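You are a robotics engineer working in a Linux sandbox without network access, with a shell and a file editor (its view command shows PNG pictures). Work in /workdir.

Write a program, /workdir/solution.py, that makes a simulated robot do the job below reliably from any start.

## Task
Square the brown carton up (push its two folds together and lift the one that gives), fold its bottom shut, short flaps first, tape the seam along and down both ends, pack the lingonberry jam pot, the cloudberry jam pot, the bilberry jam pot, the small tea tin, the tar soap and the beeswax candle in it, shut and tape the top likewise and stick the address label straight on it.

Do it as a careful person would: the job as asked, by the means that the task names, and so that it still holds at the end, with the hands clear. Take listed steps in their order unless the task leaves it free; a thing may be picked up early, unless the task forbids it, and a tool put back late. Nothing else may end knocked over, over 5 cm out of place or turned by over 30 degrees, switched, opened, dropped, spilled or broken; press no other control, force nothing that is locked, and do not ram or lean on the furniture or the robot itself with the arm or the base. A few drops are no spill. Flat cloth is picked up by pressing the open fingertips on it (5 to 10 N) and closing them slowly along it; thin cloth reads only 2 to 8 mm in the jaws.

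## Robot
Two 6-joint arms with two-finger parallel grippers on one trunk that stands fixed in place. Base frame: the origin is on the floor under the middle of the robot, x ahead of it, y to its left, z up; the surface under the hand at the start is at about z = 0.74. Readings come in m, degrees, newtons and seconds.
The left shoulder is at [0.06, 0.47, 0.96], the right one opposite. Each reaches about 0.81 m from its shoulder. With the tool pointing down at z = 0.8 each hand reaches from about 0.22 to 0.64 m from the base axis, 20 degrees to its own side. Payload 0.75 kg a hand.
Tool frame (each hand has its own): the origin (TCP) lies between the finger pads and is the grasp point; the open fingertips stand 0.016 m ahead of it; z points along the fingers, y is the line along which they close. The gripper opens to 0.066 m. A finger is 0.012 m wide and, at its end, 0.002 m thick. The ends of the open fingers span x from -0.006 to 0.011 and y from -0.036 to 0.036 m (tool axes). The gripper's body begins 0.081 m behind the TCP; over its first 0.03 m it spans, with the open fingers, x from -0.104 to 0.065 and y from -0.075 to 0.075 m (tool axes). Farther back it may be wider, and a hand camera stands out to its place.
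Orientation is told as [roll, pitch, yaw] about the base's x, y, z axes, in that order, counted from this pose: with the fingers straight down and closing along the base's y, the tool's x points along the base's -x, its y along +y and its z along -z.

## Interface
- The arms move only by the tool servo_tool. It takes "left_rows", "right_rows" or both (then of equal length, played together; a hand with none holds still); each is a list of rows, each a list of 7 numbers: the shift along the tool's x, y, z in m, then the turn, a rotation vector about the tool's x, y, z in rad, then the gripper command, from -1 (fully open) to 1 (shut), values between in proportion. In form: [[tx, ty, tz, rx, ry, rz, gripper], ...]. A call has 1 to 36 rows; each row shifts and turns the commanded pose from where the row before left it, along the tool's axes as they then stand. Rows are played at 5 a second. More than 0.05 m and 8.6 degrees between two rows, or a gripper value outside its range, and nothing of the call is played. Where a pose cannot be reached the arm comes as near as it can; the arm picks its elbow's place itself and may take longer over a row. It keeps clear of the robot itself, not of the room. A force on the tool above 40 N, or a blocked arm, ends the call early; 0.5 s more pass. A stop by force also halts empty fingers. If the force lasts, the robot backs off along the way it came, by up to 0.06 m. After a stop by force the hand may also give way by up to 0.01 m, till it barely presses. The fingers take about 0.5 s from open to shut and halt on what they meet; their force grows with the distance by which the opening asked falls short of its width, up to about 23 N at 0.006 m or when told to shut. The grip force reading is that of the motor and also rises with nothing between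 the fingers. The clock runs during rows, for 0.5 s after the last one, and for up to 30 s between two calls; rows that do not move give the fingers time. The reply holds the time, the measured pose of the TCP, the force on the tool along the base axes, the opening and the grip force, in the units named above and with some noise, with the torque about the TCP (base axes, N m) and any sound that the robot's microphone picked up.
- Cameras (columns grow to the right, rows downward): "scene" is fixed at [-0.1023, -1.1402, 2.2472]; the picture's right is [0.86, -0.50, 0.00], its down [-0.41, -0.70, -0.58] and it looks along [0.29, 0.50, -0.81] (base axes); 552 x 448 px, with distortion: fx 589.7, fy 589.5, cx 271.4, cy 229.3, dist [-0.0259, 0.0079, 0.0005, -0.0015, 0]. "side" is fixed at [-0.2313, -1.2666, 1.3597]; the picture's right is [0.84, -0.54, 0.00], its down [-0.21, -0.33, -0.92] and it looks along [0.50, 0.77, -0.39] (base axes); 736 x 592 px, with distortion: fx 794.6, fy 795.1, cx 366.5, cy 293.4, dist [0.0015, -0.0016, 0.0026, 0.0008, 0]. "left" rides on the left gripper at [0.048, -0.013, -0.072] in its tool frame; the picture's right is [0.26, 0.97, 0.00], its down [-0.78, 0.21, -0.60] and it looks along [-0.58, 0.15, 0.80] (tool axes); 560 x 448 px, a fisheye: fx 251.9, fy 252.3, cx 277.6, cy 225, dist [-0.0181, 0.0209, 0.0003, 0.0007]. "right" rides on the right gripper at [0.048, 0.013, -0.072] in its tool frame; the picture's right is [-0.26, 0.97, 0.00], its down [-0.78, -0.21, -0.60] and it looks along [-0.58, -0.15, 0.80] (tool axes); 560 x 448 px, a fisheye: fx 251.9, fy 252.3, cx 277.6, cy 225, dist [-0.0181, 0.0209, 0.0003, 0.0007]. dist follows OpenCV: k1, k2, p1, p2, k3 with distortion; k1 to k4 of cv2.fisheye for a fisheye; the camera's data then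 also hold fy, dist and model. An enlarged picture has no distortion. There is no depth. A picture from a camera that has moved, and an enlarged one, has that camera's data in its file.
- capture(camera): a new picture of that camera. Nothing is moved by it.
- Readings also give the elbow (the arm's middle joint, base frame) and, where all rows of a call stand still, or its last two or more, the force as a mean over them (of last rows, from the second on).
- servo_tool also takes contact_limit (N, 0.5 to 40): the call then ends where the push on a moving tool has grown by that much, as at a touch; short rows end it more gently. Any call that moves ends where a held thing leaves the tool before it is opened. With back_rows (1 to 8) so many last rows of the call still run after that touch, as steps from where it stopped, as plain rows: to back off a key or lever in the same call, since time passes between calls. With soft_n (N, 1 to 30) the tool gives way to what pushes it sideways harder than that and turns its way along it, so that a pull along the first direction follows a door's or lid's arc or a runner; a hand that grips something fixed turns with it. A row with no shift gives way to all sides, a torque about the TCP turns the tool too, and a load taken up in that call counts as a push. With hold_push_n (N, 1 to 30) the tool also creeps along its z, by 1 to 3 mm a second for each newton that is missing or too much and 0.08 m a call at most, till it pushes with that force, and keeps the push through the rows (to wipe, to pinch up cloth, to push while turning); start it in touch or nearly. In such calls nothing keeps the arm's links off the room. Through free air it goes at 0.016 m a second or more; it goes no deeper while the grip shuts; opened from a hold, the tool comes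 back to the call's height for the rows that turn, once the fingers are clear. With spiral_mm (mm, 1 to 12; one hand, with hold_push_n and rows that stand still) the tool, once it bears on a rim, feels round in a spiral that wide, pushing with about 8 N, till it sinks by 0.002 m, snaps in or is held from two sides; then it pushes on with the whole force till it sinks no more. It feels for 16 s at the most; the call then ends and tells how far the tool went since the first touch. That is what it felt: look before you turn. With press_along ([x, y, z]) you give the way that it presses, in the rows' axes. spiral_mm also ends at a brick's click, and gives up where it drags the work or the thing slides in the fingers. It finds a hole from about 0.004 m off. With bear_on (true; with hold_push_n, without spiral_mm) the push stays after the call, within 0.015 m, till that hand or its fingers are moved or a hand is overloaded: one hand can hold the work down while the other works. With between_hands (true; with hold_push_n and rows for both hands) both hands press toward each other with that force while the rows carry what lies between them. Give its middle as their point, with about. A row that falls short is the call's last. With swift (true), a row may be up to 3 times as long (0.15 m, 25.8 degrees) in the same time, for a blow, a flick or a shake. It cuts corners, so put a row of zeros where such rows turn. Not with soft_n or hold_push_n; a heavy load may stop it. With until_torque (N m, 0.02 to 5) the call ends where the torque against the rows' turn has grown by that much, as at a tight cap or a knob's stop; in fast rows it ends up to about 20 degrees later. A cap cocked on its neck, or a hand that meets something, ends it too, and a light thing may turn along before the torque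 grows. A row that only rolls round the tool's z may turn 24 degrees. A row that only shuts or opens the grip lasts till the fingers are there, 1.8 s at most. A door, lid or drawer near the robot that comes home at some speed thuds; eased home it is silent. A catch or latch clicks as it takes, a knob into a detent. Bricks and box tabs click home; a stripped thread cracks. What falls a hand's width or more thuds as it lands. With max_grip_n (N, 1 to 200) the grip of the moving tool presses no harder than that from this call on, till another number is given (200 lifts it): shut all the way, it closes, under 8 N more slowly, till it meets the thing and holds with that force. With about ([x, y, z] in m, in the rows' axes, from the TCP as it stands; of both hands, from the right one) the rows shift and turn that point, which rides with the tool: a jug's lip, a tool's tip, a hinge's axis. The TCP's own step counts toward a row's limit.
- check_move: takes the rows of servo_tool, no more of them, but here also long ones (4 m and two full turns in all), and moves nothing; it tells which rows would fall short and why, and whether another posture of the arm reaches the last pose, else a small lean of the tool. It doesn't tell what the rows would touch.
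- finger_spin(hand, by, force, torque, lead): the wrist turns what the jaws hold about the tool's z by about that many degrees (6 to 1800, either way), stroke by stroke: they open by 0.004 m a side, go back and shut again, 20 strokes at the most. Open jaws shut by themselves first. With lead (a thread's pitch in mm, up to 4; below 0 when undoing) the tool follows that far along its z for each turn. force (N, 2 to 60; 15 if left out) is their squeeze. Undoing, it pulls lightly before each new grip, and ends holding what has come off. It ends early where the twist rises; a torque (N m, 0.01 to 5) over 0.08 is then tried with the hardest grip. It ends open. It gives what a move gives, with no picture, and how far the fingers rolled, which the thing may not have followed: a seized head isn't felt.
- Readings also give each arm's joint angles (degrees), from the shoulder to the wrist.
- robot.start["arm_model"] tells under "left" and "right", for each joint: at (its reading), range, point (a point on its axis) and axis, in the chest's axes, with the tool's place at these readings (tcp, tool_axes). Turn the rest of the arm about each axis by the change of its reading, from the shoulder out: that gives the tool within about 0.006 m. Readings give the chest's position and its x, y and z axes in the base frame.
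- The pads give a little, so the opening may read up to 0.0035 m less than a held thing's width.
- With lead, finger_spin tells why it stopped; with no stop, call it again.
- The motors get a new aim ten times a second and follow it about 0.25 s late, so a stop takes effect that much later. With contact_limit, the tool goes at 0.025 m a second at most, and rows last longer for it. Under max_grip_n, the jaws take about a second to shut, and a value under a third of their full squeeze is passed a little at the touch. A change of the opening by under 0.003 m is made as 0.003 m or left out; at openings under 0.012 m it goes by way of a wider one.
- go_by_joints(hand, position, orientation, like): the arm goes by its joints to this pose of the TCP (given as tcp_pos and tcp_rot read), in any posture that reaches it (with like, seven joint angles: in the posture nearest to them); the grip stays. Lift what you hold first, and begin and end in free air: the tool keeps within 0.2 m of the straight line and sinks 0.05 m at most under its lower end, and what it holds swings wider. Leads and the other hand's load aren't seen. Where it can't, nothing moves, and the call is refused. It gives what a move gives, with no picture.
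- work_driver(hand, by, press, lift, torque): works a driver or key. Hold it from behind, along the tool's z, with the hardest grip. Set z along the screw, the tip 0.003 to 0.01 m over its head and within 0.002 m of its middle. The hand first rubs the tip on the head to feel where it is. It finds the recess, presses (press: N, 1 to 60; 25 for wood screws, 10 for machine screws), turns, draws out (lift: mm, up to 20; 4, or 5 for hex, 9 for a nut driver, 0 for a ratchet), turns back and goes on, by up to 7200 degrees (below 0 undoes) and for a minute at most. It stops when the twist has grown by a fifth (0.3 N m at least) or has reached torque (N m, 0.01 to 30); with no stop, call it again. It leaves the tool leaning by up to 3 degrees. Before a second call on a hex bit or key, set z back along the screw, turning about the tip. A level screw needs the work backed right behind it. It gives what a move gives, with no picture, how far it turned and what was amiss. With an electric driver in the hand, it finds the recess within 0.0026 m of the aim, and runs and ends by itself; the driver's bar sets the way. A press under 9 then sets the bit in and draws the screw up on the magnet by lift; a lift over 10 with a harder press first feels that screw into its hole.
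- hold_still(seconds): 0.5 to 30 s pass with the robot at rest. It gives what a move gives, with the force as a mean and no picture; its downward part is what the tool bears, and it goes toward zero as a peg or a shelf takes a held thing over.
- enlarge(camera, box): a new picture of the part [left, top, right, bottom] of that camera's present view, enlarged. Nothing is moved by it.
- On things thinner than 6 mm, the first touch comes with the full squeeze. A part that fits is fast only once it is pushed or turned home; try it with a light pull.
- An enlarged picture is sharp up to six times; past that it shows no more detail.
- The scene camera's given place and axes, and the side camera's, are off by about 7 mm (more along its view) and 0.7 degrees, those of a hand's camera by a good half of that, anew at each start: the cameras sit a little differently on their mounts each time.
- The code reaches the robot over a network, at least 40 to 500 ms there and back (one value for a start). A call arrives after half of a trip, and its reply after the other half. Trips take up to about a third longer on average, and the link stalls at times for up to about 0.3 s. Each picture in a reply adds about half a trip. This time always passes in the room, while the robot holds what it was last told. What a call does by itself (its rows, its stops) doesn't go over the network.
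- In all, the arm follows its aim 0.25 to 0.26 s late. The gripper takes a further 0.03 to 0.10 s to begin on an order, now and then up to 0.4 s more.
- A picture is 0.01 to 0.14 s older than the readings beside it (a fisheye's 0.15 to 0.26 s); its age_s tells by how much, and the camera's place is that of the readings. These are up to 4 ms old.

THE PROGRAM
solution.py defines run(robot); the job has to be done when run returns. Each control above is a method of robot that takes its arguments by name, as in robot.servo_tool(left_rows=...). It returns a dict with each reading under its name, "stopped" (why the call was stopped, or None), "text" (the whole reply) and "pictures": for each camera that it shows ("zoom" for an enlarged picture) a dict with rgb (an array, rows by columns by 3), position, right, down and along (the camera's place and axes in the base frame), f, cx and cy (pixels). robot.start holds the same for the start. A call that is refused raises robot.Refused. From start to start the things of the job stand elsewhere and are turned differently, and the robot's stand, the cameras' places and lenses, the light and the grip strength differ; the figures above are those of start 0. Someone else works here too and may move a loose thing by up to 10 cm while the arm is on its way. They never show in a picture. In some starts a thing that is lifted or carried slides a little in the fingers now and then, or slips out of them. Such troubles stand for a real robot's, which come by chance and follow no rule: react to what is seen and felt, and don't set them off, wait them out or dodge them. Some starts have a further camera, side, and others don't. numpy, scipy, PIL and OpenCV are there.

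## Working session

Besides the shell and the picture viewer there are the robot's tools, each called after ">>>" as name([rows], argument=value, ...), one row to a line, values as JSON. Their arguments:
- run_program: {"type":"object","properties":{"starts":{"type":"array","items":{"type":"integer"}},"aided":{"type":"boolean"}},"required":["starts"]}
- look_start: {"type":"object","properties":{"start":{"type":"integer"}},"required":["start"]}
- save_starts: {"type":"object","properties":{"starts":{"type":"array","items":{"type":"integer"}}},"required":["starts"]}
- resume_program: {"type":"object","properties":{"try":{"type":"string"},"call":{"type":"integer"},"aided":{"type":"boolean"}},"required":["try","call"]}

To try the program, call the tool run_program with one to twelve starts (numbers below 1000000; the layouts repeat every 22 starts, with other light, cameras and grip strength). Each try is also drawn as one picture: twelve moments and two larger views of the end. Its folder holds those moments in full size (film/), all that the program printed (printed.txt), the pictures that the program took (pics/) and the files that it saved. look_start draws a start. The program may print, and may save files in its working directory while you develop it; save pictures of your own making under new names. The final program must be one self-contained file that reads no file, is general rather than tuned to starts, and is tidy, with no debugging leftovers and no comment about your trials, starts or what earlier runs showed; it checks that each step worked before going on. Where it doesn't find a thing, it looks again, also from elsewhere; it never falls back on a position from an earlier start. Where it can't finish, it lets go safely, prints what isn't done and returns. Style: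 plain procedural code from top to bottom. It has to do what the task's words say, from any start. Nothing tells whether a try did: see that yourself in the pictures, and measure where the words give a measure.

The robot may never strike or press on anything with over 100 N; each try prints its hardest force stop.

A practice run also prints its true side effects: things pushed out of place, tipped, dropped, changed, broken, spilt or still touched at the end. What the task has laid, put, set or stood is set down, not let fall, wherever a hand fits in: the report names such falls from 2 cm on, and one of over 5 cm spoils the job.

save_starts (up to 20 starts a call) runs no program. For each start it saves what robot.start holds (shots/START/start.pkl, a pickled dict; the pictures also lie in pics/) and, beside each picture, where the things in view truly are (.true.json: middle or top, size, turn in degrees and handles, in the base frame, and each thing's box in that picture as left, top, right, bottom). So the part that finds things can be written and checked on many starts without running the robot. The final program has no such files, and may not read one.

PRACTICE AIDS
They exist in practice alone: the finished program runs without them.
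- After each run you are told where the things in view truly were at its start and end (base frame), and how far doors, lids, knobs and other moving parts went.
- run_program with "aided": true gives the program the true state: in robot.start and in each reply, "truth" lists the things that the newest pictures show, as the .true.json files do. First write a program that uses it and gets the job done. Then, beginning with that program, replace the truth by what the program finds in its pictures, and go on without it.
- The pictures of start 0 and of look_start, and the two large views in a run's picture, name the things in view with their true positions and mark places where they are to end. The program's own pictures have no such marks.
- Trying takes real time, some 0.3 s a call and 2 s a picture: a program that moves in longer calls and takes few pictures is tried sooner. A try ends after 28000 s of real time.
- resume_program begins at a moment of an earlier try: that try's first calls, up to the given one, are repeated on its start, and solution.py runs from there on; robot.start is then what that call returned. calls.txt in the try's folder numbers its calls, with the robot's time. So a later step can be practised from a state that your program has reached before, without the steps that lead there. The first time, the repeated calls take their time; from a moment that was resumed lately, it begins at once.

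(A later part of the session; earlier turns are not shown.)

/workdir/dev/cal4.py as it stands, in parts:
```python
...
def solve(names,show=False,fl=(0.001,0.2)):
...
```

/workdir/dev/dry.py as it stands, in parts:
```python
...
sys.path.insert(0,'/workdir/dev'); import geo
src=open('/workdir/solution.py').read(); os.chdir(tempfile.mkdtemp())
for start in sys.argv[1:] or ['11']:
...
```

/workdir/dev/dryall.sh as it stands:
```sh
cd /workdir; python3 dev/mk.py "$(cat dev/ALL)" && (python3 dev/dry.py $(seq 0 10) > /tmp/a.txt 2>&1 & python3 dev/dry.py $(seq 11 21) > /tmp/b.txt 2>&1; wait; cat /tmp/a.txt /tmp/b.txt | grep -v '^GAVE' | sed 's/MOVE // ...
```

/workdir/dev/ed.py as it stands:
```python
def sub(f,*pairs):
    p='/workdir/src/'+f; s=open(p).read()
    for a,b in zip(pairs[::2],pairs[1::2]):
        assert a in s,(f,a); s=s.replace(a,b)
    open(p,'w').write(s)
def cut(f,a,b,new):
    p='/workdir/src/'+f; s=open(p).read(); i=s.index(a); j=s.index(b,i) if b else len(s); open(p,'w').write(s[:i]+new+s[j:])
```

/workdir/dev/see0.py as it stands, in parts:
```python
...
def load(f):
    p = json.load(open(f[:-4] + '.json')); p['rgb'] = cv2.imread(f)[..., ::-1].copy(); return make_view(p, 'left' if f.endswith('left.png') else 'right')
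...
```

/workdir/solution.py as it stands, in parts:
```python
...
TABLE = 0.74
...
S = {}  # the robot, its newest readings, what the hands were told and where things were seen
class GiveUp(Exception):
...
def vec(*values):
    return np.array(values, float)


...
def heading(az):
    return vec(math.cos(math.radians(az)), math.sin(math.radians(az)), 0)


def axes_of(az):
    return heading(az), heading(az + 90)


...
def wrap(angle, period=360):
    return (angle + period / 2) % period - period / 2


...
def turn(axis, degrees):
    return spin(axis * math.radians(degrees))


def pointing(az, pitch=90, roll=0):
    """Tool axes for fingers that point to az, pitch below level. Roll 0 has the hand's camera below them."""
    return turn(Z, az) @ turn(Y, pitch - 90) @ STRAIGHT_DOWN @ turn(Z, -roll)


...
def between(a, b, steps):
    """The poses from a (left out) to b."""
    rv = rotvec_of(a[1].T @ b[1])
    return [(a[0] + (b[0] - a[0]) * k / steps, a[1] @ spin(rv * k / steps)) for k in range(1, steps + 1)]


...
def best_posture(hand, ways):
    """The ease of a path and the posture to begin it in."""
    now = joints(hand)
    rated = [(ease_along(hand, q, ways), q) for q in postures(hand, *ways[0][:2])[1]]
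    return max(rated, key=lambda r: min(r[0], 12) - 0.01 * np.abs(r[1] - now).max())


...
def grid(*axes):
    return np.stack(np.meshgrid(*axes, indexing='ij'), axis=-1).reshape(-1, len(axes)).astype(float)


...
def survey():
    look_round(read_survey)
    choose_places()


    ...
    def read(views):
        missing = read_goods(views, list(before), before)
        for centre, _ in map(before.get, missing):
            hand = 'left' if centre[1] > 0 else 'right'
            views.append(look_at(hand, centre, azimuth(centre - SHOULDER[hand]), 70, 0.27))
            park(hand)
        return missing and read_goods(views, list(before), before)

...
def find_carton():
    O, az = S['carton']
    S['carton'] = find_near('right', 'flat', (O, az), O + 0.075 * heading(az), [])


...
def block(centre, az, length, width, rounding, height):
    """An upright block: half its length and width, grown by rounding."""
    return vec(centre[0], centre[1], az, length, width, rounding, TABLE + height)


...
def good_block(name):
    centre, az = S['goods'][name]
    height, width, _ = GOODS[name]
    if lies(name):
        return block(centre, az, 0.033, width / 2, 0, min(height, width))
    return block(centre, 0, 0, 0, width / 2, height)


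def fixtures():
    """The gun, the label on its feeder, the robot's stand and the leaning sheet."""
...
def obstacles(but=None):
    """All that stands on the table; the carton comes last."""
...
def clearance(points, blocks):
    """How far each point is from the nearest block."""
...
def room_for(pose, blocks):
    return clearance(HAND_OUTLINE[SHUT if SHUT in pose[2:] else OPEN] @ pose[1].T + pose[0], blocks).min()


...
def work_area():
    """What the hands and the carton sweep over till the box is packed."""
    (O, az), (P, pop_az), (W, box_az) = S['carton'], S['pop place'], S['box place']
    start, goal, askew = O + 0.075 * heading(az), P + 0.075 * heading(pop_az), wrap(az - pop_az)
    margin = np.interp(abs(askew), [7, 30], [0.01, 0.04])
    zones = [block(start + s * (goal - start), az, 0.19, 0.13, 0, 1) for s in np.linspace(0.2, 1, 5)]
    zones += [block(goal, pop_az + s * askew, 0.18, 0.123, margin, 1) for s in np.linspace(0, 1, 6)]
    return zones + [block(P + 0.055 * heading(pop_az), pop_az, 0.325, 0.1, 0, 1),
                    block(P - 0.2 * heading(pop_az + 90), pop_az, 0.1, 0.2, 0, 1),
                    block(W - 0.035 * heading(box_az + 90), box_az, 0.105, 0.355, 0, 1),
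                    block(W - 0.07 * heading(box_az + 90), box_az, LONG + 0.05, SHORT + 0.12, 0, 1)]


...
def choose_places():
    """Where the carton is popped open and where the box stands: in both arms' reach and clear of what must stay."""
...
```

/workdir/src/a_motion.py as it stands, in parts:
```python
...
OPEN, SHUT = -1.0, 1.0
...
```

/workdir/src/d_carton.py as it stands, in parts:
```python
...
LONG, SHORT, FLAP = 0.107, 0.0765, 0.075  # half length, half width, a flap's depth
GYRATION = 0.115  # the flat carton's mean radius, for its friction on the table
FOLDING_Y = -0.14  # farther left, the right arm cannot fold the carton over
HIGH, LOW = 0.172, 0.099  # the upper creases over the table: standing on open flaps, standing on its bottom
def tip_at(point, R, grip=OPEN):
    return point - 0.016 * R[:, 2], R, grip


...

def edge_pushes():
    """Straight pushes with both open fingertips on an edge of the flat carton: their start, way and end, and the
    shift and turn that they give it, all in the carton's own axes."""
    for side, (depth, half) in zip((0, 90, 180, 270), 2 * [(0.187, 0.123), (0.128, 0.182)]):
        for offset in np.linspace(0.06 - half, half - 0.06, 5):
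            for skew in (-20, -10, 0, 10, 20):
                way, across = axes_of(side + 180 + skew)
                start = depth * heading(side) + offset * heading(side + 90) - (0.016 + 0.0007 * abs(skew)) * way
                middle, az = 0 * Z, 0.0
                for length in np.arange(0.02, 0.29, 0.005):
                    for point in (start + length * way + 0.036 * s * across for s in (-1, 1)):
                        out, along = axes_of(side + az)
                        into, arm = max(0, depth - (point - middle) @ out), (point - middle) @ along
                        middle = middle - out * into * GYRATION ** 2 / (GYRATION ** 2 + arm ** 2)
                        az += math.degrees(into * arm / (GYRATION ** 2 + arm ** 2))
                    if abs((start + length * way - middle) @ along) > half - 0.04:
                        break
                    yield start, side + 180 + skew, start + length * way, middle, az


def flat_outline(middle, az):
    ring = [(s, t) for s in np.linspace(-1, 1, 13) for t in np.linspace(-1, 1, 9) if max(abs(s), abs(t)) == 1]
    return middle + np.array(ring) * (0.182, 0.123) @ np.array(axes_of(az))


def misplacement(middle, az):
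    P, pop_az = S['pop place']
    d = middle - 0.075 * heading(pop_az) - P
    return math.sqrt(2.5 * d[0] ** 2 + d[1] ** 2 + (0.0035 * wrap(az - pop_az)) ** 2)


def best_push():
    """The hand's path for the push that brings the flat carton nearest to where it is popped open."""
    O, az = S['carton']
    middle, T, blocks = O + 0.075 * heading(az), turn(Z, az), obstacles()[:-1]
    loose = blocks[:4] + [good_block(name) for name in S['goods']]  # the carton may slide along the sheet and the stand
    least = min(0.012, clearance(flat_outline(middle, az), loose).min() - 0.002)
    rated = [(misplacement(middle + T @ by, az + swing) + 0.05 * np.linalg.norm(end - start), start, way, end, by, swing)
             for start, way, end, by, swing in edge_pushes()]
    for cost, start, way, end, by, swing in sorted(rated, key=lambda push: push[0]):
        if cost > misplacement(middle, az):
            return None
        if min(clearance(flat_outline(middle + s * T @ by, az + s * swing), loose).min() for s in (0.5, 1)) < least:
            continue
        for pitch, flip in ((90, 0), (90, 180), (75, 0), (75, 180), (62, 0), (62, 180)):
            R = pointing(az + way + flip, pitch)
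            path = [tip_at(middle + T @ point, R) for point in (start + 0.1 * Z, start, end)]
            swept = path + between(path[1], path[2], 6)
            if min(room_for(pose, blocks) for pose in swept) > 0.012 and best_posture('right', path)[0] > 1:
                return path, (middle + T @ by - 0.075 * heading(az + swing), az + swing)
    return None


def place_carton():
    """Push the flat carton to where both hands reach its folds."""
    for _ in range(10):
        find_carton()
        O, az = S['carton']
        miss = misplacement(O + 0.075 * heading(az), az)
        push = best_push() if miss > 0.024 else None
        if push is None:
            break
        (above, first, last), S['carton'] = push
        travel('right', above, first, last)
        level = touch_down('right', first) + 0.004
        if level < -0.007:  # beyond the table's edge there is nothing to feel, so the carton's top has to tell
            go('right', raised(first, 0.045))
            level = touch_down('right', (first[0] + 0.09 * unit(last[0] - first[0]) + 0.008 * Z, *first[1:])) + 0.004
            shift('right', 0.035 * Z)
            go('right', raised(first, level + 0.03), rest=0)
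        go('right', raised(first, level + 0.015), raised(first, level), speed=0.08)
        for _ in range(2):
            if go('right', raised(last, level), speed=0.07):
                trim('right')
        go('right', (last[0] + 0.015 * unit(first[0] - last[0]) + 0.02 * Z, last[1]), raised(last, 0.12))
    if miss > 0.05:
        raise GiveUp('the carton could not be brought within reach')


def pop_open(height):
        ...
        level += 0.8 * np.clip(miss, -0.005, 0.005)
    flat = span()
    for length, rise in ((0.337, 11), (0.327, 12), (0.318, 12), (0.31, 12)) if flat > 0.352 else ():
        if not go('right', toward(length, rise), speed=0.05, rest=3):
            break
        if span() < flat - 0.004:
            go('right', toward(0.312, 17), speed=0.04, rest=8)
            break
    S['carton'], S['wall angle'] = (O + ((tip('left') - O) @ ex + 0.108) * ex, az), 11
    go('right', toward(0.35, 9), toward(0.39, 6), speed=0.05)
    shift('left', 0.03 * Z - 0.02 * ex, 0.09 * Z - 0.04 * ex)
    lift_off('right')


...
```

```bash
cd /workdir && grep -n -A8 '^def pixels' src/b_see.py && cat > /tmp/ed7.py <<'E'
exec(open('/workdir/dev/ed.py').read())
cut('d_carton.py','def edge_pushes():','def place_carton():','''def edge_pushes():
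    """Straight pushes with both open fingertips on an edge of the flat carton: their starts, ways and ends, and the
    shifts and turns that they give it, all in the carton's own axes."""
    pushes = []
    for side, (depth, half) in zip((0, 90, 180, 270), 2 * [(0.186, 0.123), (0.127, 0.182)]):
        for offset, skew in grid(np.linspace(0.06 - half, half - 0.06, 5), range(-24, 25, 12)):
            way, across = axes_of(side + 180 + skew)
            start = depth * heading(side) + offset * heading(side + 90) - (0.017 + 0.0007 * abs(skew)) * way
            middle, az = 0 * Z, 0.0
            for length in np.arange(0.02, 0.29, 0.005):
                for point in (start + length * way + 0.034 * s * across for s in (-1, 1)):
                    (out, along), lever = axes_of(side + az), np.cross(Z, point - middle) / GYRATION
                    give = np.eye(3) + np.outer(lever, lever)
                    force = np.linalg.solve(give, way)
                    force = np.clip(force @ along / max(0.01, -force @ out), -FRICTION, FRICTION) * along - out
                    force *= max(0, depth - (point - middle) @ out) / -(out @ give @ force)
                    middle, az = middle + force, az + math.degrees(lever @ force / GYRATION)
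                if abs((start + length * way - middle) @ along) > half - 0.04:
                    break
                pushes.append((start, side + 180 + skew, start + length * way, middle, az))
    return [np.array(column) for column in zip(*pushes)]


def misplacement(middle, az):
    P, pop_az = S['pop place']
    d = middle - 0.075 * heading(pop_az) - P
    return np.sqrt(2.5 * d[..., 0] ** 2 + d[..., 1] ** 2 + (0.0035 * wrap(az - pop_az)) ** 2)


def room_map(blocks, height):
    """A function that tells quickly how far points at this height are from the blocks."""
    field = clearance(grid(np.arange(200) * 0.005, np.arange(280) * 0.005 - 1, [TABLE + height]), blocks).reshape(200, 280)
    return lambda x, y: field[np.clip(x * 200 + 0.5, 0, 199).astype(int), np.clip(y * 200 + 200.5, 0, 279).astype(int)]


def outline_room(room, middles, azimuths):
    ring = np.array([0.182 * s + 0.123j * t for s, t in grid(np.linspace(-1, 1, 9), np.linspace(-1, 1, 7)) if max(abs(s), abs(t)) == 1])
    points = (middles @ (1, 1j, 0))[:, None] + np.exp(1j * np.radians(azimuths))[:, None] * ring
    return room(points.real, points.imag).min(axis=1)


def push_outcomes(middle, az, rooms):
    """Where each push would take the carton, and what that costs: much, if it or the hand would meet something."""
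    starts, _, ends, shifts, swings = S['pushes']
    starts, ends, shifts = (points @ turn(Z, -az) for points in (starts, ends, shifts))
    cost = 0.012 + 0.04 * np.linalg.norm(ends - starts, axis=1)
    for room, wanted, weight in ((rooms['loose'], 0.014, 50), (rooms['firm'], 0.002, 1.5)):
        wanted = min(wanted, outline_room(room, middle[None], [az])[0] - 0.002)
        cost += weight * np.maximum(0, wanted - np.minimum(*(outline_room(room, middle + s * shifts, az + s * swings) for s in (0.5, 1))))
    for x, y, _ in ((middle + starts).T, (middle + ends).T):
        cost += (rooms['fingers'](x, y) < 0.028) | (rooms['hand'](x, y) < 0.05)
    return middle + shifts, az + swings, cost


def push_path(middle, az, k):
    """The right hand's path for the push of that number, if there is one."""
    (start, way, end), blocks = (column[k] for column in S['pushes'][:3]), obstacles()[:-1]
    for pitch, flip in ((90, 0), (90, 180), (75, 0), (75, 180), (62, 0), (62, 180)):
        path = [tip_at(middle + turn(Z, az) @ point, pointing(az + way + flip, pitch)) for point in (start + 0.1 * Z, start, end)]
        if min(room_for(pose, blocks) for pose in path + between(path[1], path[2], 6)) > 0.012 and best_posture('right', path)[0] > 1:
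            return path
    return None


def best_push(middle, az):
    """Plan up to five pushes toward where the carton is popped open. Gives the first one's path and outcome."""
    blocks = obstacles()[:-1]
    rooms = {'loose': room_map(blocks[:4] + [good_block(name) for name in S['goods']], 0), 'firm': room_map(fixtures()[4:], 0),
             'fingers': room_map(blocks, 0), 'hand': room_map(blocks, 0.1)}
    plans, best = [(middle, az, 0, None)], (misplacement(middle, az), None)
    for _ in range(5):
        middles, azimuths, costs = map(np.array, zip(*(push_outcomes(*plan[:2], rooms) for plan in plans)))
        costs += np.array([plan[2] for plan in plans])[:, None]
        totals, kept = costs + misplacement(middles, azimuths), {}
        for i, k in zip(*np.unravel_index(np.argsort(totals, axis=None)[:4000], totals.shape)):
            cell = (*np.round(middles[i, k] / 0.025), round(azimuths[i, k] / 6))
            if costs[i, k] < best[0] and cell not in kept and len(kept) < 50:
                first = plans[i][3] or (push_path(middle, az, k), middles[i, k], azimuths[i, k])
                if first[0]:
                    kept[cell] = (middles[i, k], azimuths[i, k], costs[i, k], first)
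                    best = (totals[i, k], first) if totals[i, k] < best[0] else best
        plans = list(kept.values())
        if not plans:
            break
    return best[1]


''')
sub('d_carton.py',"GYRATION = 0.115  # the flat carton's mean radius, for its friction on the table\n","GYRATION, FRICTION = 0.108, 0.5  # the flat carton's mean radius on the table; the fingertips' hold on its edge\n",
"""    for _ in range(10):
        find_carton()
        O, az = S['carton']
        miss = misplacement(O + 0.075 * heading(az), az)
        push = best_push() if miss > 0.024 else None
        if push is None:
            break
        (above, first, last), S['carton'] = push
""","""    S['pushes'] = edge_pushes()
    for _ in range(14):
        find_carton()
        O, az = S['carton']
        miss = misplacement(O + 0.075 * heading(az), az)
        push = best_push(O + 0.075 * heading(az), az) if miss > 0.024 else None
        if push is None:
            break
        (above, first, last), middle, az = push
        S['carton'] = (middle - 0.075 * heading(az), az)
""")
sub('c_goods.py',"""    return zones + [block(P + 0.055""","""    zones += [block(start, 0, 0, 0, 0.24, 1)] * (abs(askew) > 40)
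    return zones + [block(P + 0.055""")
E
python3 /tmp/ed7.py; sed -i 's/^def best_push():/def best_push(*a):/; s/r=_bp(); log(.PUSH.,r and (r\[1\]\[0\]\[:2\].round(2),round(r\[1\]\[1\])))/r=_bp(*a); log("PUSH",r and (r[1][:2].round(2),round(r[2])))/' dev/dry.py; grep -n best_push dev/*.py | head; python3 dev/mk.py "$(cat dev/ALL)"; cat > /tmp/push.py <<'E'
import sys,pickle,numpy as np,os,time
os.chdir('/tmp')
G={}; exec(open('/workdir/solution.py').read(),G); S=G['S']; G['log']=lambda *a:None
st=pickle.load(open('/workdir/shots/2/start.pkl','rb'))
class R: start=st
G['begin'](R); t=time.time(); S['pushes']=G['edge_pushes'](); print(len(S['pushes'][0]),time.time()-t); h=G['heading']
for sc in sys.argv[1].split(','):
  S.update(pickle.load(open('/workdir/dev/scene_%s.pk'%sc,'rb'))); S['goods']={}; S['wall angle']=2; S['toppled']=set()
  G['choose_places'](); c0=S['carton']; far=S['sheet'][0][0]
  rng=np.random.default_rng(0)
  for k in range(int(sys.argv[2])):
    mid,az=c0[0]+0.075*h(c0[1]),c0[1]; out=[]; t=time.time()
    if sys.argv[3:]: mid,az=np.array([float(sys.argv[3]),float(sys.argv[4]),.74]),float(sys.argv[5])
    for i in range(14):
        m=G['misplacement'](mid,az)
        p=G['best_push'](mid,az) if m>0.024 else None
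        if p is None: break
        _,m2,az2=p; d=np.linalg.norm(m2-mid)+abs(az2-az)*0.002
        mid,az=m2+rng.normal(0,0.003+0.06*d,3)*(1,1,0),az2+rng.normal(0,1.5+25*d)
        w=0.182*abs(h(az)[0])+0.123*abs(h(az)[1]); mid=mid+np.array([max(0,0.17-mid[0]+w)-max(0,mid[0]+w-far),0,0]); out.append('%.2f,%.2f,%d'%(*mid[:2],az))
    print(sc,len(out),'miss %.3f'%m,'%.0fs'%(time.time()-t),' '.join(out).replace('0.','.'))
E
python3 /tmp/push.py 2 8; python3 /tmp/push.py 2 2 0.44 -0.2 -26
```

```text
45:def pixels(image, uv):
46-    """An image's values at an array of places. Ratings are stored as bytes and read from 0 to 1."""
47-    places = uv.reshape(-1, 2).astype(np.float32)
48-    rows = np.resize(places, (len(places) // 512 + 1, 512, 2))
49-    values = cv2.remap(image, rows, None, cv2.INTER_LINEAR).reshape(-1, *image.shape[2:])
50-    return values[:len(places)].reshape(uv.shape[:-1] + image.shape[2:]) / np.float32(255 if image.dtype == np.uint8 else 1)
51-
52-
53-def log_colours(view):
dev/dry.py:67:_bp=best_push
dev/dry.py:68:def best_push(*a):
dev/dry_old.py:59:_bp=best_push
dev/dry_old.py:60:def best_push():
5364 0.5769267082214355
2 14 miss 0.224 39s .40,-.24,-25 .40,-.22,-26 .40,-.23,-28 .40,-.21,-35 .40,-.22,-34 .40,-.21,-31 .40,-.22,-34 .39,-.21,-35 .40,-.22,-38 .39,-.21,-37 .40,-.21,-38 .39,-.21,-35 .39,-.20,-37 .40,-.21,-38
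2 14 miss 0.236 36s .40,-.24,-29 .40,-.22,-34 .40,-.21,-29 .40,-.21,-30 .40,-.22,-32 .40,-.20,-31 .40,-.22,-33 .40,-.21,-30 .40,-.21,-29 .40,-.20,-30 .40,-.22,-33 .40,-.21,-34 .40,-.22,-33 .39,-.21,-32
2 14 miss 0.203 32s .40,-.24,-30 .40,-.22,-31 .40,-.21,-36 .40,-.22,-33 .39,-.22,-33 .40,-.20,-33 .40,-.21,-32 .40,-.21,-31 .40,-.22,-33 .40,-.21,-32 .40,-.22,-35 .39,-.21,-42 .39,-.21,-42 .39,-.21,-45
2 14 miss 0.256 34s .40,-.23,-26 .40,-.24,-26 .40,-.21,-30 .40,-.20,-33 .40,-.21,-31 .40,-.22,-35 .40,-.21,-35 .39,-.22,-32 .40,-.24,-32 .40,-.21,-37 .39,-.20,-33 .40,-.22,-35 .40,-.21,-27 .40,-.23,-28
2 14 miss 0.234 32s .40,-.23,-27 .40,-.21,-36 .40,-.21,-36 .39,-.22,-37 .40,-.21,-40 .40,-.21,-34 .40,-.22,-35 .40,-.22,-30 .40,-.20,-28 .40,-.22,-30 .40,-.20,-33 .40,-.22,-32 .40,-.23,-34 .40,-.21,-31
2 9 miss 0.008 16s .40,-.25,-29 .39,-.21,-32 .40,-.23,-37 .39,-.21,-37 .40,-.24,-37 .40,-.22,-46 .40,-.21,-46 .31,-.29,-84 .31,-.26,-86
2 14 miss 0.204 31s .40,-.25,-23 .40,-.22,-28 .40,-.23,-30 .40,-.22,-36 .40,-.20,-40 .40,-.20,-41 .40,-.20,-38 .40,-.22,-39 .40,-.21,-36 .40,-.20,-39 .40,-.21,-38 .39,-.20,-41 .39,-.20,-42 .39,-.21,-44
2 14 miss 0.226 30s .40,-.23,-29 .40,-.20,-30 .40,-.22,-31 .40,-.21,-34 .39,-.21,-35 .39,-.21,-35 .40,-.23,-38 .39,-.21,-34 .40,-.24,-33 .40,-.21,-32 .40,-.23,-32 .39,-.20,-34 .40,-.22,-37 .40,-.22,-39
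5364 0.4670851230621338
2 14 miss 0.219 31s .40,-.24,-29 .40,-.22,-31 .40,-.21,-33 .39,-.22,-35 .40,-.20,-37 .39,-.19,-38 .40,-.21,-42 .40,-.20,-39 .40,-.21,-39 .39,-.23,-38 .39,-.20,-40 .39,-.21,-34 .40,-.23,-39 .39,-.21,-40
2 14 miss 0.211 33s .40,-.23,-31 .40,-.21,-33 .40,-.22,-30 .40,-.21,-31 .40,-.22,-35 .40,-.20,-34 .40,-.22,-37 .39,-.21,-36 .40,-.19,-36 .39,-.19,-34 .40,-.22,-38 .39,-.20,-42 .40,-.24,-43 .38,-.20,-45
```

```bash
cd /workdir && cat > /tmp/push3.py <<'E'
import sys,pickle,numpy as np,os,time,cv2
os.chdir('/tmp')
G={}; exec(open('/workdir/solution.py').read(),G); S=G['S']; G['log']=lambda *a:None
class R: start=pickle.load(open('/workdir/shots/2/start.pkl','rb'))
G['begin'](R); S['pushes']=G['edge_pushes'](); globals().update(G)
S.update(pickle.load(open('/workdir/dev/scene_2.pk','rb'))); S['goods']={}; S['wall angle']=2; S['toppled']=set(); choose_places()
blocks = obstacles()[:-1]
rooms = {'loose': room_map(blocks[:4], 0), 'firm': room_map(fixtures()[4:], 0),'fingers': room_map(blocks, 0), 'hand': room_map(blocks, 0.1)}
ims=[]
for mid,az in (((.417,-.333),-4),((.40,-.29),-25),((.40,-.27),-45)):
    mid=vec(*mid,TABLE); M,A,C=push_outcomes(mid,az,rooms); st,way,en,_,_=S['pushes']
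    xs,ys=np.meshgrid(np.linspace(.8,.1,420),np.linspace(.1,-.8,540),indexing='ij')
    im=np.dstack([(rooms['loose'](xs,ys)>0)*120+100,(rooms['firm'](xs,ys)>0)*120+100,(rooms['hand'](xs,ys)>0.05)*60+160]).astype(np.uint8)
    px=lambda p:(int((.1-p[1])*600),int((.8-p[0])*600))
    e,f=axes_of(az); cv2.polylines(im,[np.array([px(mid+.182*s*e+.123*t*f) for s,t in((1,1),(1,-1),(-1,-1),(-1,1))])],True,(0,0,0))
    T=turn(Z,az)
    for key in sorted({(*s.round(4),w) for s,w in zip(st,way)}):
        ks=[k for k in np.nonzero((np.abs(st-key[:3]).sum(1)<1e-3)&(way==key[3]))[0] if C[k]<0.04]
        if not ks: continue
        ok=[k for k in ks[::-2] if push_path(mid,az,k)]
        cv2.line(im,px(mid+T@st[ks[-1]]),px(mid+T@en[ks[-1]]),(0,0,255))
        if ok: cv2.line(im,px(mid+T@st[ok[0]]),px(mid+T@en[ok[0]]),(0,120,0),2)
    ims.append(im)
cv2.imwrite('/tmp/m.png',np.hstack(ims))
E
python3 /tmp/push3.py
```

```text
(no output)
```

View /tmp/m.png

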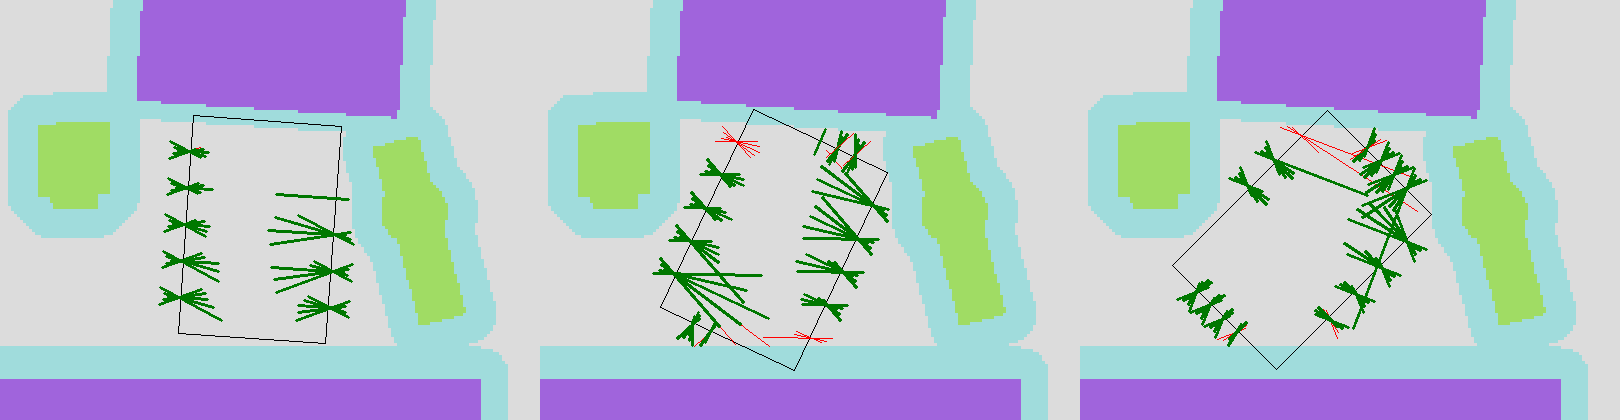

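```bash
cd /workdir && cat > /tmp/ed8.py <<'E'
exec(open('/workdir/dev/ed.py').read())
sub('d_carton.py','''    """Straight pushes with both open fingertips on an edge of the flat carton: their starts, ways and ends, and the
    shifts and turns that they give it, all in the carton's own axes."""''','''    """Straight pushes on an edge of the flat carton, with the open fingertips or, at a corner, the shut ones: their
    starts, ways, ends and grips, and the shifts and turns that they give it, all in the carton's own axes."""''',
"""        for offset, skew in grid(np.linspace(0.06 - half, half - 0.06, 5), range(-24, 25, 12)):
            way, across = axes_of(side + 180 + skew)
            start = depth * heading(side) + offset * heading(side + 90) - (0.017 + 0.0007 * abs(skew)) * way
""","""        for offset, skew in grid([0.03 - half, *np.linspace(0.06 - half, half - 0.06, 5), half - 0.03], range(-24, 25, 12)):
            (way, across), spread = axes_of(side + 180 + skew), 0.034 * (abs(offset) < half - 0.05)
            start = depth * heading(side) + offset * heading(side + 90) - (0.019 + 0.02 * spread * abs(skew)) * way
""",
"0.034 * s * across for s in (-1, 1)","spread * s * across for s in (-1, 1)",
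"""@ along) > half - 0.04:""","""@ along) > half - (0.04 if spread else 0.018):""",
"start + length * way, middle, az))","start + length * way, OPEN if spread else SHUT, middle, az))",
"starts, _, ends, shifts, swings = S['pushes']","starts, _, ends, _, shifts, swings = S['pushes']",
"""    (start, way, end), blocks = (column[k] for column in S['pushes'][:3]), obstacles()[:-1]
""","""    (start, way, end, grip), blocks = (column[k] for column in S['pushes'][:4]), obstacles()[:-1]
""",
"""        path = [tip_at(middle + turn(Z, az) @ point, pointing(az + way + flip, pitch)) for point in (start + 0.1 * Z, start, end)]
        if min(room_for(pose, blocks) for pose in path + between(path[1], path[2], 6)) > 0.012 and best_posture('right', path)[0] > 1:
            return path
""","""        R, points = pointing(az + way + flip, pitch), [start + 0.1 * Z, *np.linspace(start, end, 7)]
        path = [tip_at(middle + turn(Z, az) @ point, R, float(grip)) for point in points]
        if min(room_for(pose, blocks) for pose in path) > 0.012 and best_posture('right', path)[0] > 1:
            return path[0], path[1], path[-1]
""")
E
python3 /tmp/ed8.py; python3 dev/mk.py "$(cat dev/ALL)"; python3 /tmp/push.py 2 8; python3 /tmp/push.py 2 2 0.42 -0.22 -26
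```

```text
7322 0.6325852870941162
2 14 miss 0.075 33s .40,-.29,-22 .40,-.23,-22 .40,-.21,-23 .40,-.23,-27 .39,-.22,-30 .40,-.23,-36 .39,-.21,-43 .41,-.24,-51 .39,-.22,-49 .39,-.22,-48 .38,-.23,-49 .40,-.27,-56 .33,-.31,-94 .33,-.25,-90
2 14 miss 0.191 39s .40,-.29,-25 .40,-.24,-29 .40,-.21,-27 .40,-.23,-28 .40,-.21,-36 .40,-.21,-34 .40,-.21,-37 .39,-.20,-38 .40,-.21,-40 .39,-.22,-39 .39,-.21,-42 .40,-.24,-46 .39,-.23,-48 .38,-.22,-50
2 14 miss 0.045 36s .40,-.29,-25 .40,-.23,-24 .40,-.21,-29 .40,-.23,-33 .39,-.22,-37 .40,-.20,-37 .40,-.21,-38 .40,-.21,-38 .40,-.22,-42 .38,-.19,-50 .39,-.26,-69 .32,-.25,-99 .32,-.29,-94 .32,-.26,-89
2 7 miss 0.014 15s .40,-.29,-23 .40,-.26,-29 .38,-.21,-51 .39,-.23,-57 .32,-.22,-80 .31,-.23,-88 .31,-.26,-83
2 9 miss 0.015 23s .40,-.30,-21 .40,-.27,-25 .40,-.23,-30 .40,-.21,-29 .40,-.21,-30 .40,-.22,-27 .39,-.22,-30 .35,-.26,-69 .31,-.26,-90
2 3 miss 0.019 7s .40,-.28,-27 .37,-.25,-56 .32,-.25,-88
2 8 miss 0.011 20s .41,-.29,-14 .41,-.25,-16 .36,-.36,-62 .38,-.34,-53 .39,-.29,-48 .38,-.25,-49 .38,-.24,-53 .30,-.26,-86
2 9 miss 0.019 17s .41,-.30,-18 .40,-.27,-26 .39,-.23,-30 .40,-.25,-41 .37,-.19,-60 .38,-.27,-62 .33,-.25,-103 .32,-.31,-93 .31,-.25,-91
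7322 0.619499683380127
2 7 miss 0.013 14s .39,-.20,-37 .40,-.21,-41 .39,-.23,-42 .39,-.24,-47 .37,-.20,-59 .32,-.21,-86 .31,-.25,-90
2 8 miss 0.009 16s .39,-.19,-38 .40,-.21,-43 .39,-.22,-42 .39,-.22,-42 .40,-.24,-44 .40,-.21,-53 .32,-.27,-81 .31,-.26,-87
```

```bash
cd /workdir && cat > /tmp/ed9.py <<'E'
exec(open('/workdir/dev/ed.py').read())
cut('d_carton.py','def room_map(','def place_carton():','''def room_map(blocks):
    """A function that tells quickly how far points on the table, given as complex numbers, are from the blocks."""
    field = clearance(grid(np.arange(200) * 0.005, np.arange(280) * 0.005 - 1, [TABLE]), blocks).reshape(200, 280)
    return lambda p: field[np.clip(p.real * 200 + 0.5, 0, 199).astype(int), np.clip(p.imag * 200 + 200.5, 0, 279).astype(int)]


def push_outcomes(middle, az, loose, firm):
    """Where each push would take the carton, and what that costs: much, if it would move a loose thing."""
    ring = np.array([0.182 * s + 0.123j * t for s, t in grid(np.linspace(-1, 1, 9), np.linspace(-1, 1, 7)) if max(abs(s), abs(t)) == 1])
    starts, _, ends, _, shifts, swings = S['pushes']
    starts, ends, shifts, flat = starts @ turn(Z, -az), ends @ turn(Z, -az), shifts @ turn(Z, -az), (1, 1j, 0)
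    now, half_way, last = (((middle + s * shifts) @ flat)[:, None] + np.exp(1j * np.radians(az + s * swings))[:, None] * ring for s in (0, 0.5, 1))
    cost = 0.012 + 0.04 * np.linalg.norm(ends - starts, axis=1)
    for room, wanted, weight in ((loose, 0.014, 50), (firm, 0, 0.8)):
        wanted = min(wanted, room(now[0]).min() - 0.002)
        cost += weight * np.maximum(0, wanted - np.minimum(room(half_way), room(last)).min(axis=1))
        cost += np.minimum(room((middle + starts) @ flat), room((middle + ends) @ flat)) < 0.022
    return middle + shifts, az + swings, cost


def push_path(middle, az, k, blocks):
    """The right hand's path for the push of that number, if there is one."""
    start, way, end, grip = (column[k] for column in S['pushes'][:4])
    points = middle + np.r_[[start + 0.1 * Z], np.linspace(start, end, 5)] @ turn(Z, -az)
    for pitch, aside in grid((90, 75, 62), (0, 180, 90, -90) if grip == SHUT else (0, 180)):
        path = [tip_at(point, pointing(az + way + aside, pitch), float(grip)) for point in points]
        if all(room_for(pose, blocks) > 0.012 for pose in path[::-1]) and best_posture('right', path)[0] > 1:
            return path[0], path[1], path[-1]
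    return None


def best_push(middle, az):
    """Plan up to five pushes toward where the carton is popped open. Gives the first one's path and outcome."""
    def to_go(middles, azimuths):
        return misplacement(middles, azimuths) + 0.004 * np.maximum(0, np.abs(wrap(azimuths - S['pop place'][1])) - 20)

    blocks, firm = obstacles()[:-1], room_map(fixtures()[4:])
    loose = room_map(blocks[:4] + [good_block(name) for name in S['goods']])
    plans, best = [(middle, az, 0, None)], (to_go(middle, az), None)
    for _ in range(5):
        middles, azimuths, costs = map(np.array, zip(*(push_outcomes(*plan[:2], loose, firm) for plan in plans)))
        costs += np.array([plan[2] for plan in plans])[:, None]
        totals, kept, tried = costs + to_go(middles, azimuths), {}, set()
        for i, k in zip(*np.unravel_index(np.argsort(totals, axis=None)[:3000], totals.shape)):
            cell = (*np.round(middles[i, k] / 0.03), round(azimuths[i, k] / 7))
            trial = (i, *S['pushes'][0][k], cell)
            if costs[i, k] < best[0] - 0.005 and cell not in kept and trial not in tried and len(kept) < 25:
                tried.add(trial)
                path = push_path(*plans[i][:2], k, blocks)
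                if path:
                    kept[cell] = (middles[i, k], azimuths[i, k], costs[i, k], plans[i][3] or (path, middles[i, k], azimuths[i, k]))
                    best = (totals[i, k], kept[cell][3]) if totals[i, k] < best[0] else best
        plans = list(kept.values())
        if not plans:
            break
    return best[1]


''')
E
python3 /tmp/ed9.py; python3 dev/mk.py "$(cat dev/ALL)"; (timeout 500 python3 /tmp/push.py 2 6 > /tmp/a.txt & timeout 500 python3 /tmp/push.py 2 3 0.42 -0.22 -26 > /tmp/b.txt; wait; cat /tmp/a.txt /tmp/b.txt)
```

```text
7322 0.5991916656494141
2 4 miss 0.018 11s .40,-.25,-23 .37,-.29,-58 .30,-.30,-88 .30,-.26,-88
2 4 miss 0.012 13s .41,-.25,-19 .40,-.22,-43 .33,-.31,-86 .30,-.26,-87
2 6 miss 0.004 6s .40,-.25,-22 .40,-.22,-41 .34,-.29,-74 .32,-.29,-81 .32,-.25,-89 .31,-.25,-86
2 4 miss 0.016 4s .40,-.24,-26 .36,-.30,-69 .32,-.29,-82 .32,-.27,-85
2 4 miss 0.012 3s .40,-.26,-29 .34,-.29,-71 .31,-.28,-90 .31,-.25,-83
2 6 miss 0.010 6s .41,-.23,-16 .37,-.33,-59 .33,-.35,-93 .33,-.28,-95 .32,-.29,-86 .30,-.25,-86
7322 0.6441049575805664
2 3 miss 0.017 8s .38,-.18,-47 .33,-.20,-80 .31,-.27,-84
2 3 miss 0.018 8s .38,-.18,-51 .32,-.19,-82 .32,-.25,-83
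2 3 miss 0.011 8s .38,-.18,-52 .34,-.19,-84 .31,-.25,-84
```

```bash
cd /workdir && (timeout 500 python3 /tmp/push.py 0,1,3,4,5,6,7,8 2 > /tmp/a.txt & timeout 500 python3 /tmp/push.py 9,11,12,13,14,15,18,20 2 > /tmp/b.txt; wait; cat /tmp/a.txt /tmp/b.txt | cut -c1-130)
```

```text
7322 0.5715386867523193
0 3 miss 0.009 5s .41,-.46,-85 .38,-.25,-79 .39,-.26,-85
0 3 miss 0.014 5s .38,-.46,-89 .41,-.29,-81 .39,-.24,-84
1 1 miss 0.005 2s .40,-.26,-86
1 1 miss 0.015 1s .39,-.25,-83
3 1 miss 0.001 1s .40,-.26,-86
3 1 miss 0.016 1s .39,-.25,-83
4 2 miss 0.011 4s .35,-.30,-87 .33,-.26,-84
4 2 miss 0.022 4s .34,-.31,-87 .32,-.26,-90
5 2 miss 0.011 3s .35,-.26,-78 .33,-.25,-84
5 2 miss 0.008 4s .34,-.28,-78 .32,-.25,-87
6 2 miss 0.009 2s .42,-.25,-86 .41,-.21,-84
6 3 miss 0.008 4s .41,-.26,-87 .40,-.21,-90 .41,-.21,-85
7 2 miss 0.013 1s .38,-.29,-85 .36,-.25,-84
7 3 miss 0.006 3s .37,-.31,-86 .35,-.26,-88 .36,-.26,-85
8 2 miss 0.018 3s .45,-.28,-88 .39,-.26,-82
8 3 miss 0.010 2s .44,-.29,-88 .38,-.28,-88 .39,-.25,-86
7322 0.5980887413024902
9 1 miss 0.008 1s .41,-.26,-88
9 1 miss 0.009 1s .40,-.25,-84
11 1 miss 0.006 3s .40,-.20,-88
11 1 miss 0.013 2s .40,-.19,-85
12 2 miss 0.011 3s .45,-.25,-103 .43,-.25,-83
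12 3 miss 0.009 3s .45,-.26,-103 .41,-.26,-89 .43,-.25,-84
13 2 miss 0.014 3s .42,-.32,-79 .40,-.25,-83
13 3 miss 0.008 4s .41,-.33,-79 .38,-.26,-90 .39,-.26,-85
14 1 miss 0.006 2s .41,-.26,-87
14 1 miss 0.011 2s .40,-.26,-84
15 2 miss 0.016 4s .44,-.31,-86 .40,-.25,-83
15 3 miss 0.007 3s .43,-.32,-87 .39,-.25,-90 .40,-.26,-85
18 1 miss 0.010 2s .43,-.22,-87
18 1 miss 0.017 3s .43,-.21,-85
20 2 miss 0.010 2s .35,-.28,-91 .34,-.25,-84
20 2 miss 0.021 2s .34,-.29,-91 .33,-.26,-88
```

```bash
cd /workdir && bash dev/dryall.sh | sed -E 's/PUSH \(array\(\[([^]]*)\]\), (-?[0-9]+)\)/P\1,\2/g' | cut -c1-420
```

```text
0 cpu 7 M8 P2 | label plan ('right', (38, 0, 90)) |  654 t1371
1 cpu 6 M8 P1 | label plan ('right', (38, 0, -90)) |  624 t1329
2 cpu 12 M8 P3 | label plan ('right', (38, -20, -90)) |  680 t1402 09:21:21 | NEAR fix r place_carton 11 | NEAR fix r lift_tube 9 | E r turn_over -2 | E r both -2
3 cpu 13 M7 P1 | label plan ('right', (38, 0, -90)) |  613 t1309
4 cpu 6 M8 P2 | label plan ('left', (38, 0, 90)) |  647 t1341 09:21:39 | NEAR fix r lift_tube
5 cpu 10 M6 P2 | label plan ('right', (38, 0, 90)) |  630 t1325 09:21:49 | NEAR fix r lift_tube
6 cpu 7 M7 P2 | label plan ('left', (30, 0, 90)) |  641 t1336
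7 cpu 7 M6 P2 | label plan ('right', (38, 0, -90)) |  623 t1307
8 cpu 7 M9 P2 | label plan ('right', (38, 0, -90)) |  663 t1377
9 cpu 4 M7 P1 | label plan ('left', (38, 20, 90)) |  608 t1278
10 cpu 5 M7 P2 | label plan ('right', (38, 20, 90)) |  643 t1354
11 cpu 7 M8 P1 | label plan ('left', (38, 0, 90)) |  620 t1276
12 cpu 6 M8 P2 | label plan ('left', (30, 0, 90)) |  651 t1346
13 cpu 7 M9 P2 | label plan ('right', (38, 20, 90)) |  664 t1385 09:21:17 | NEAR lingo l pop_open
14 cpu 5 M7 P1 | label plan ('left', (38, 0, 90)) |  609 t1274
15 cpu 7 M8 P2 | label plan ('right', (38, 0, 90)) |  656 t1362
16 cpu 6 M6 P2 | label plan ('left', (30, 35, 90)) |  624 t1303
17 cpu 6 M7 P2 | label plan ('left', (30, 35, 90)) |  638 t1326 09:21:41 | NEAR cloud r place_carton
18 cpu 6 M8 P1 | label plan ('left', (30, 0, 90)) |  624 t1312
19 cpu 9 M8 P2 | label plan ('left', (30, 35, 90)) |  649 t1356 09:21:57 | NEAR fix r place_carton -1
20 cpu 6 M8 P2 | label plan ('right', (38, 0, 90)) |  659 t1360 09:22:02 | NEAR small r place_carton 4 | NEAR fix r lift_tube
21 cpu 6 M6 P1 | label plan ('right', (38, 0, 90)) |  601 t1283
```

```bash
cd /workdir && cp -r src src_094 && PEEK=roller,label python3 dev/mk.py "$(cat dev/ALL)" && python3 -m py_compile solution.py; free -m | head -2
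```

```text
               total        used        free      shared  buff/cache   available
Mem:            3984         386        3296          13         548        3597
```

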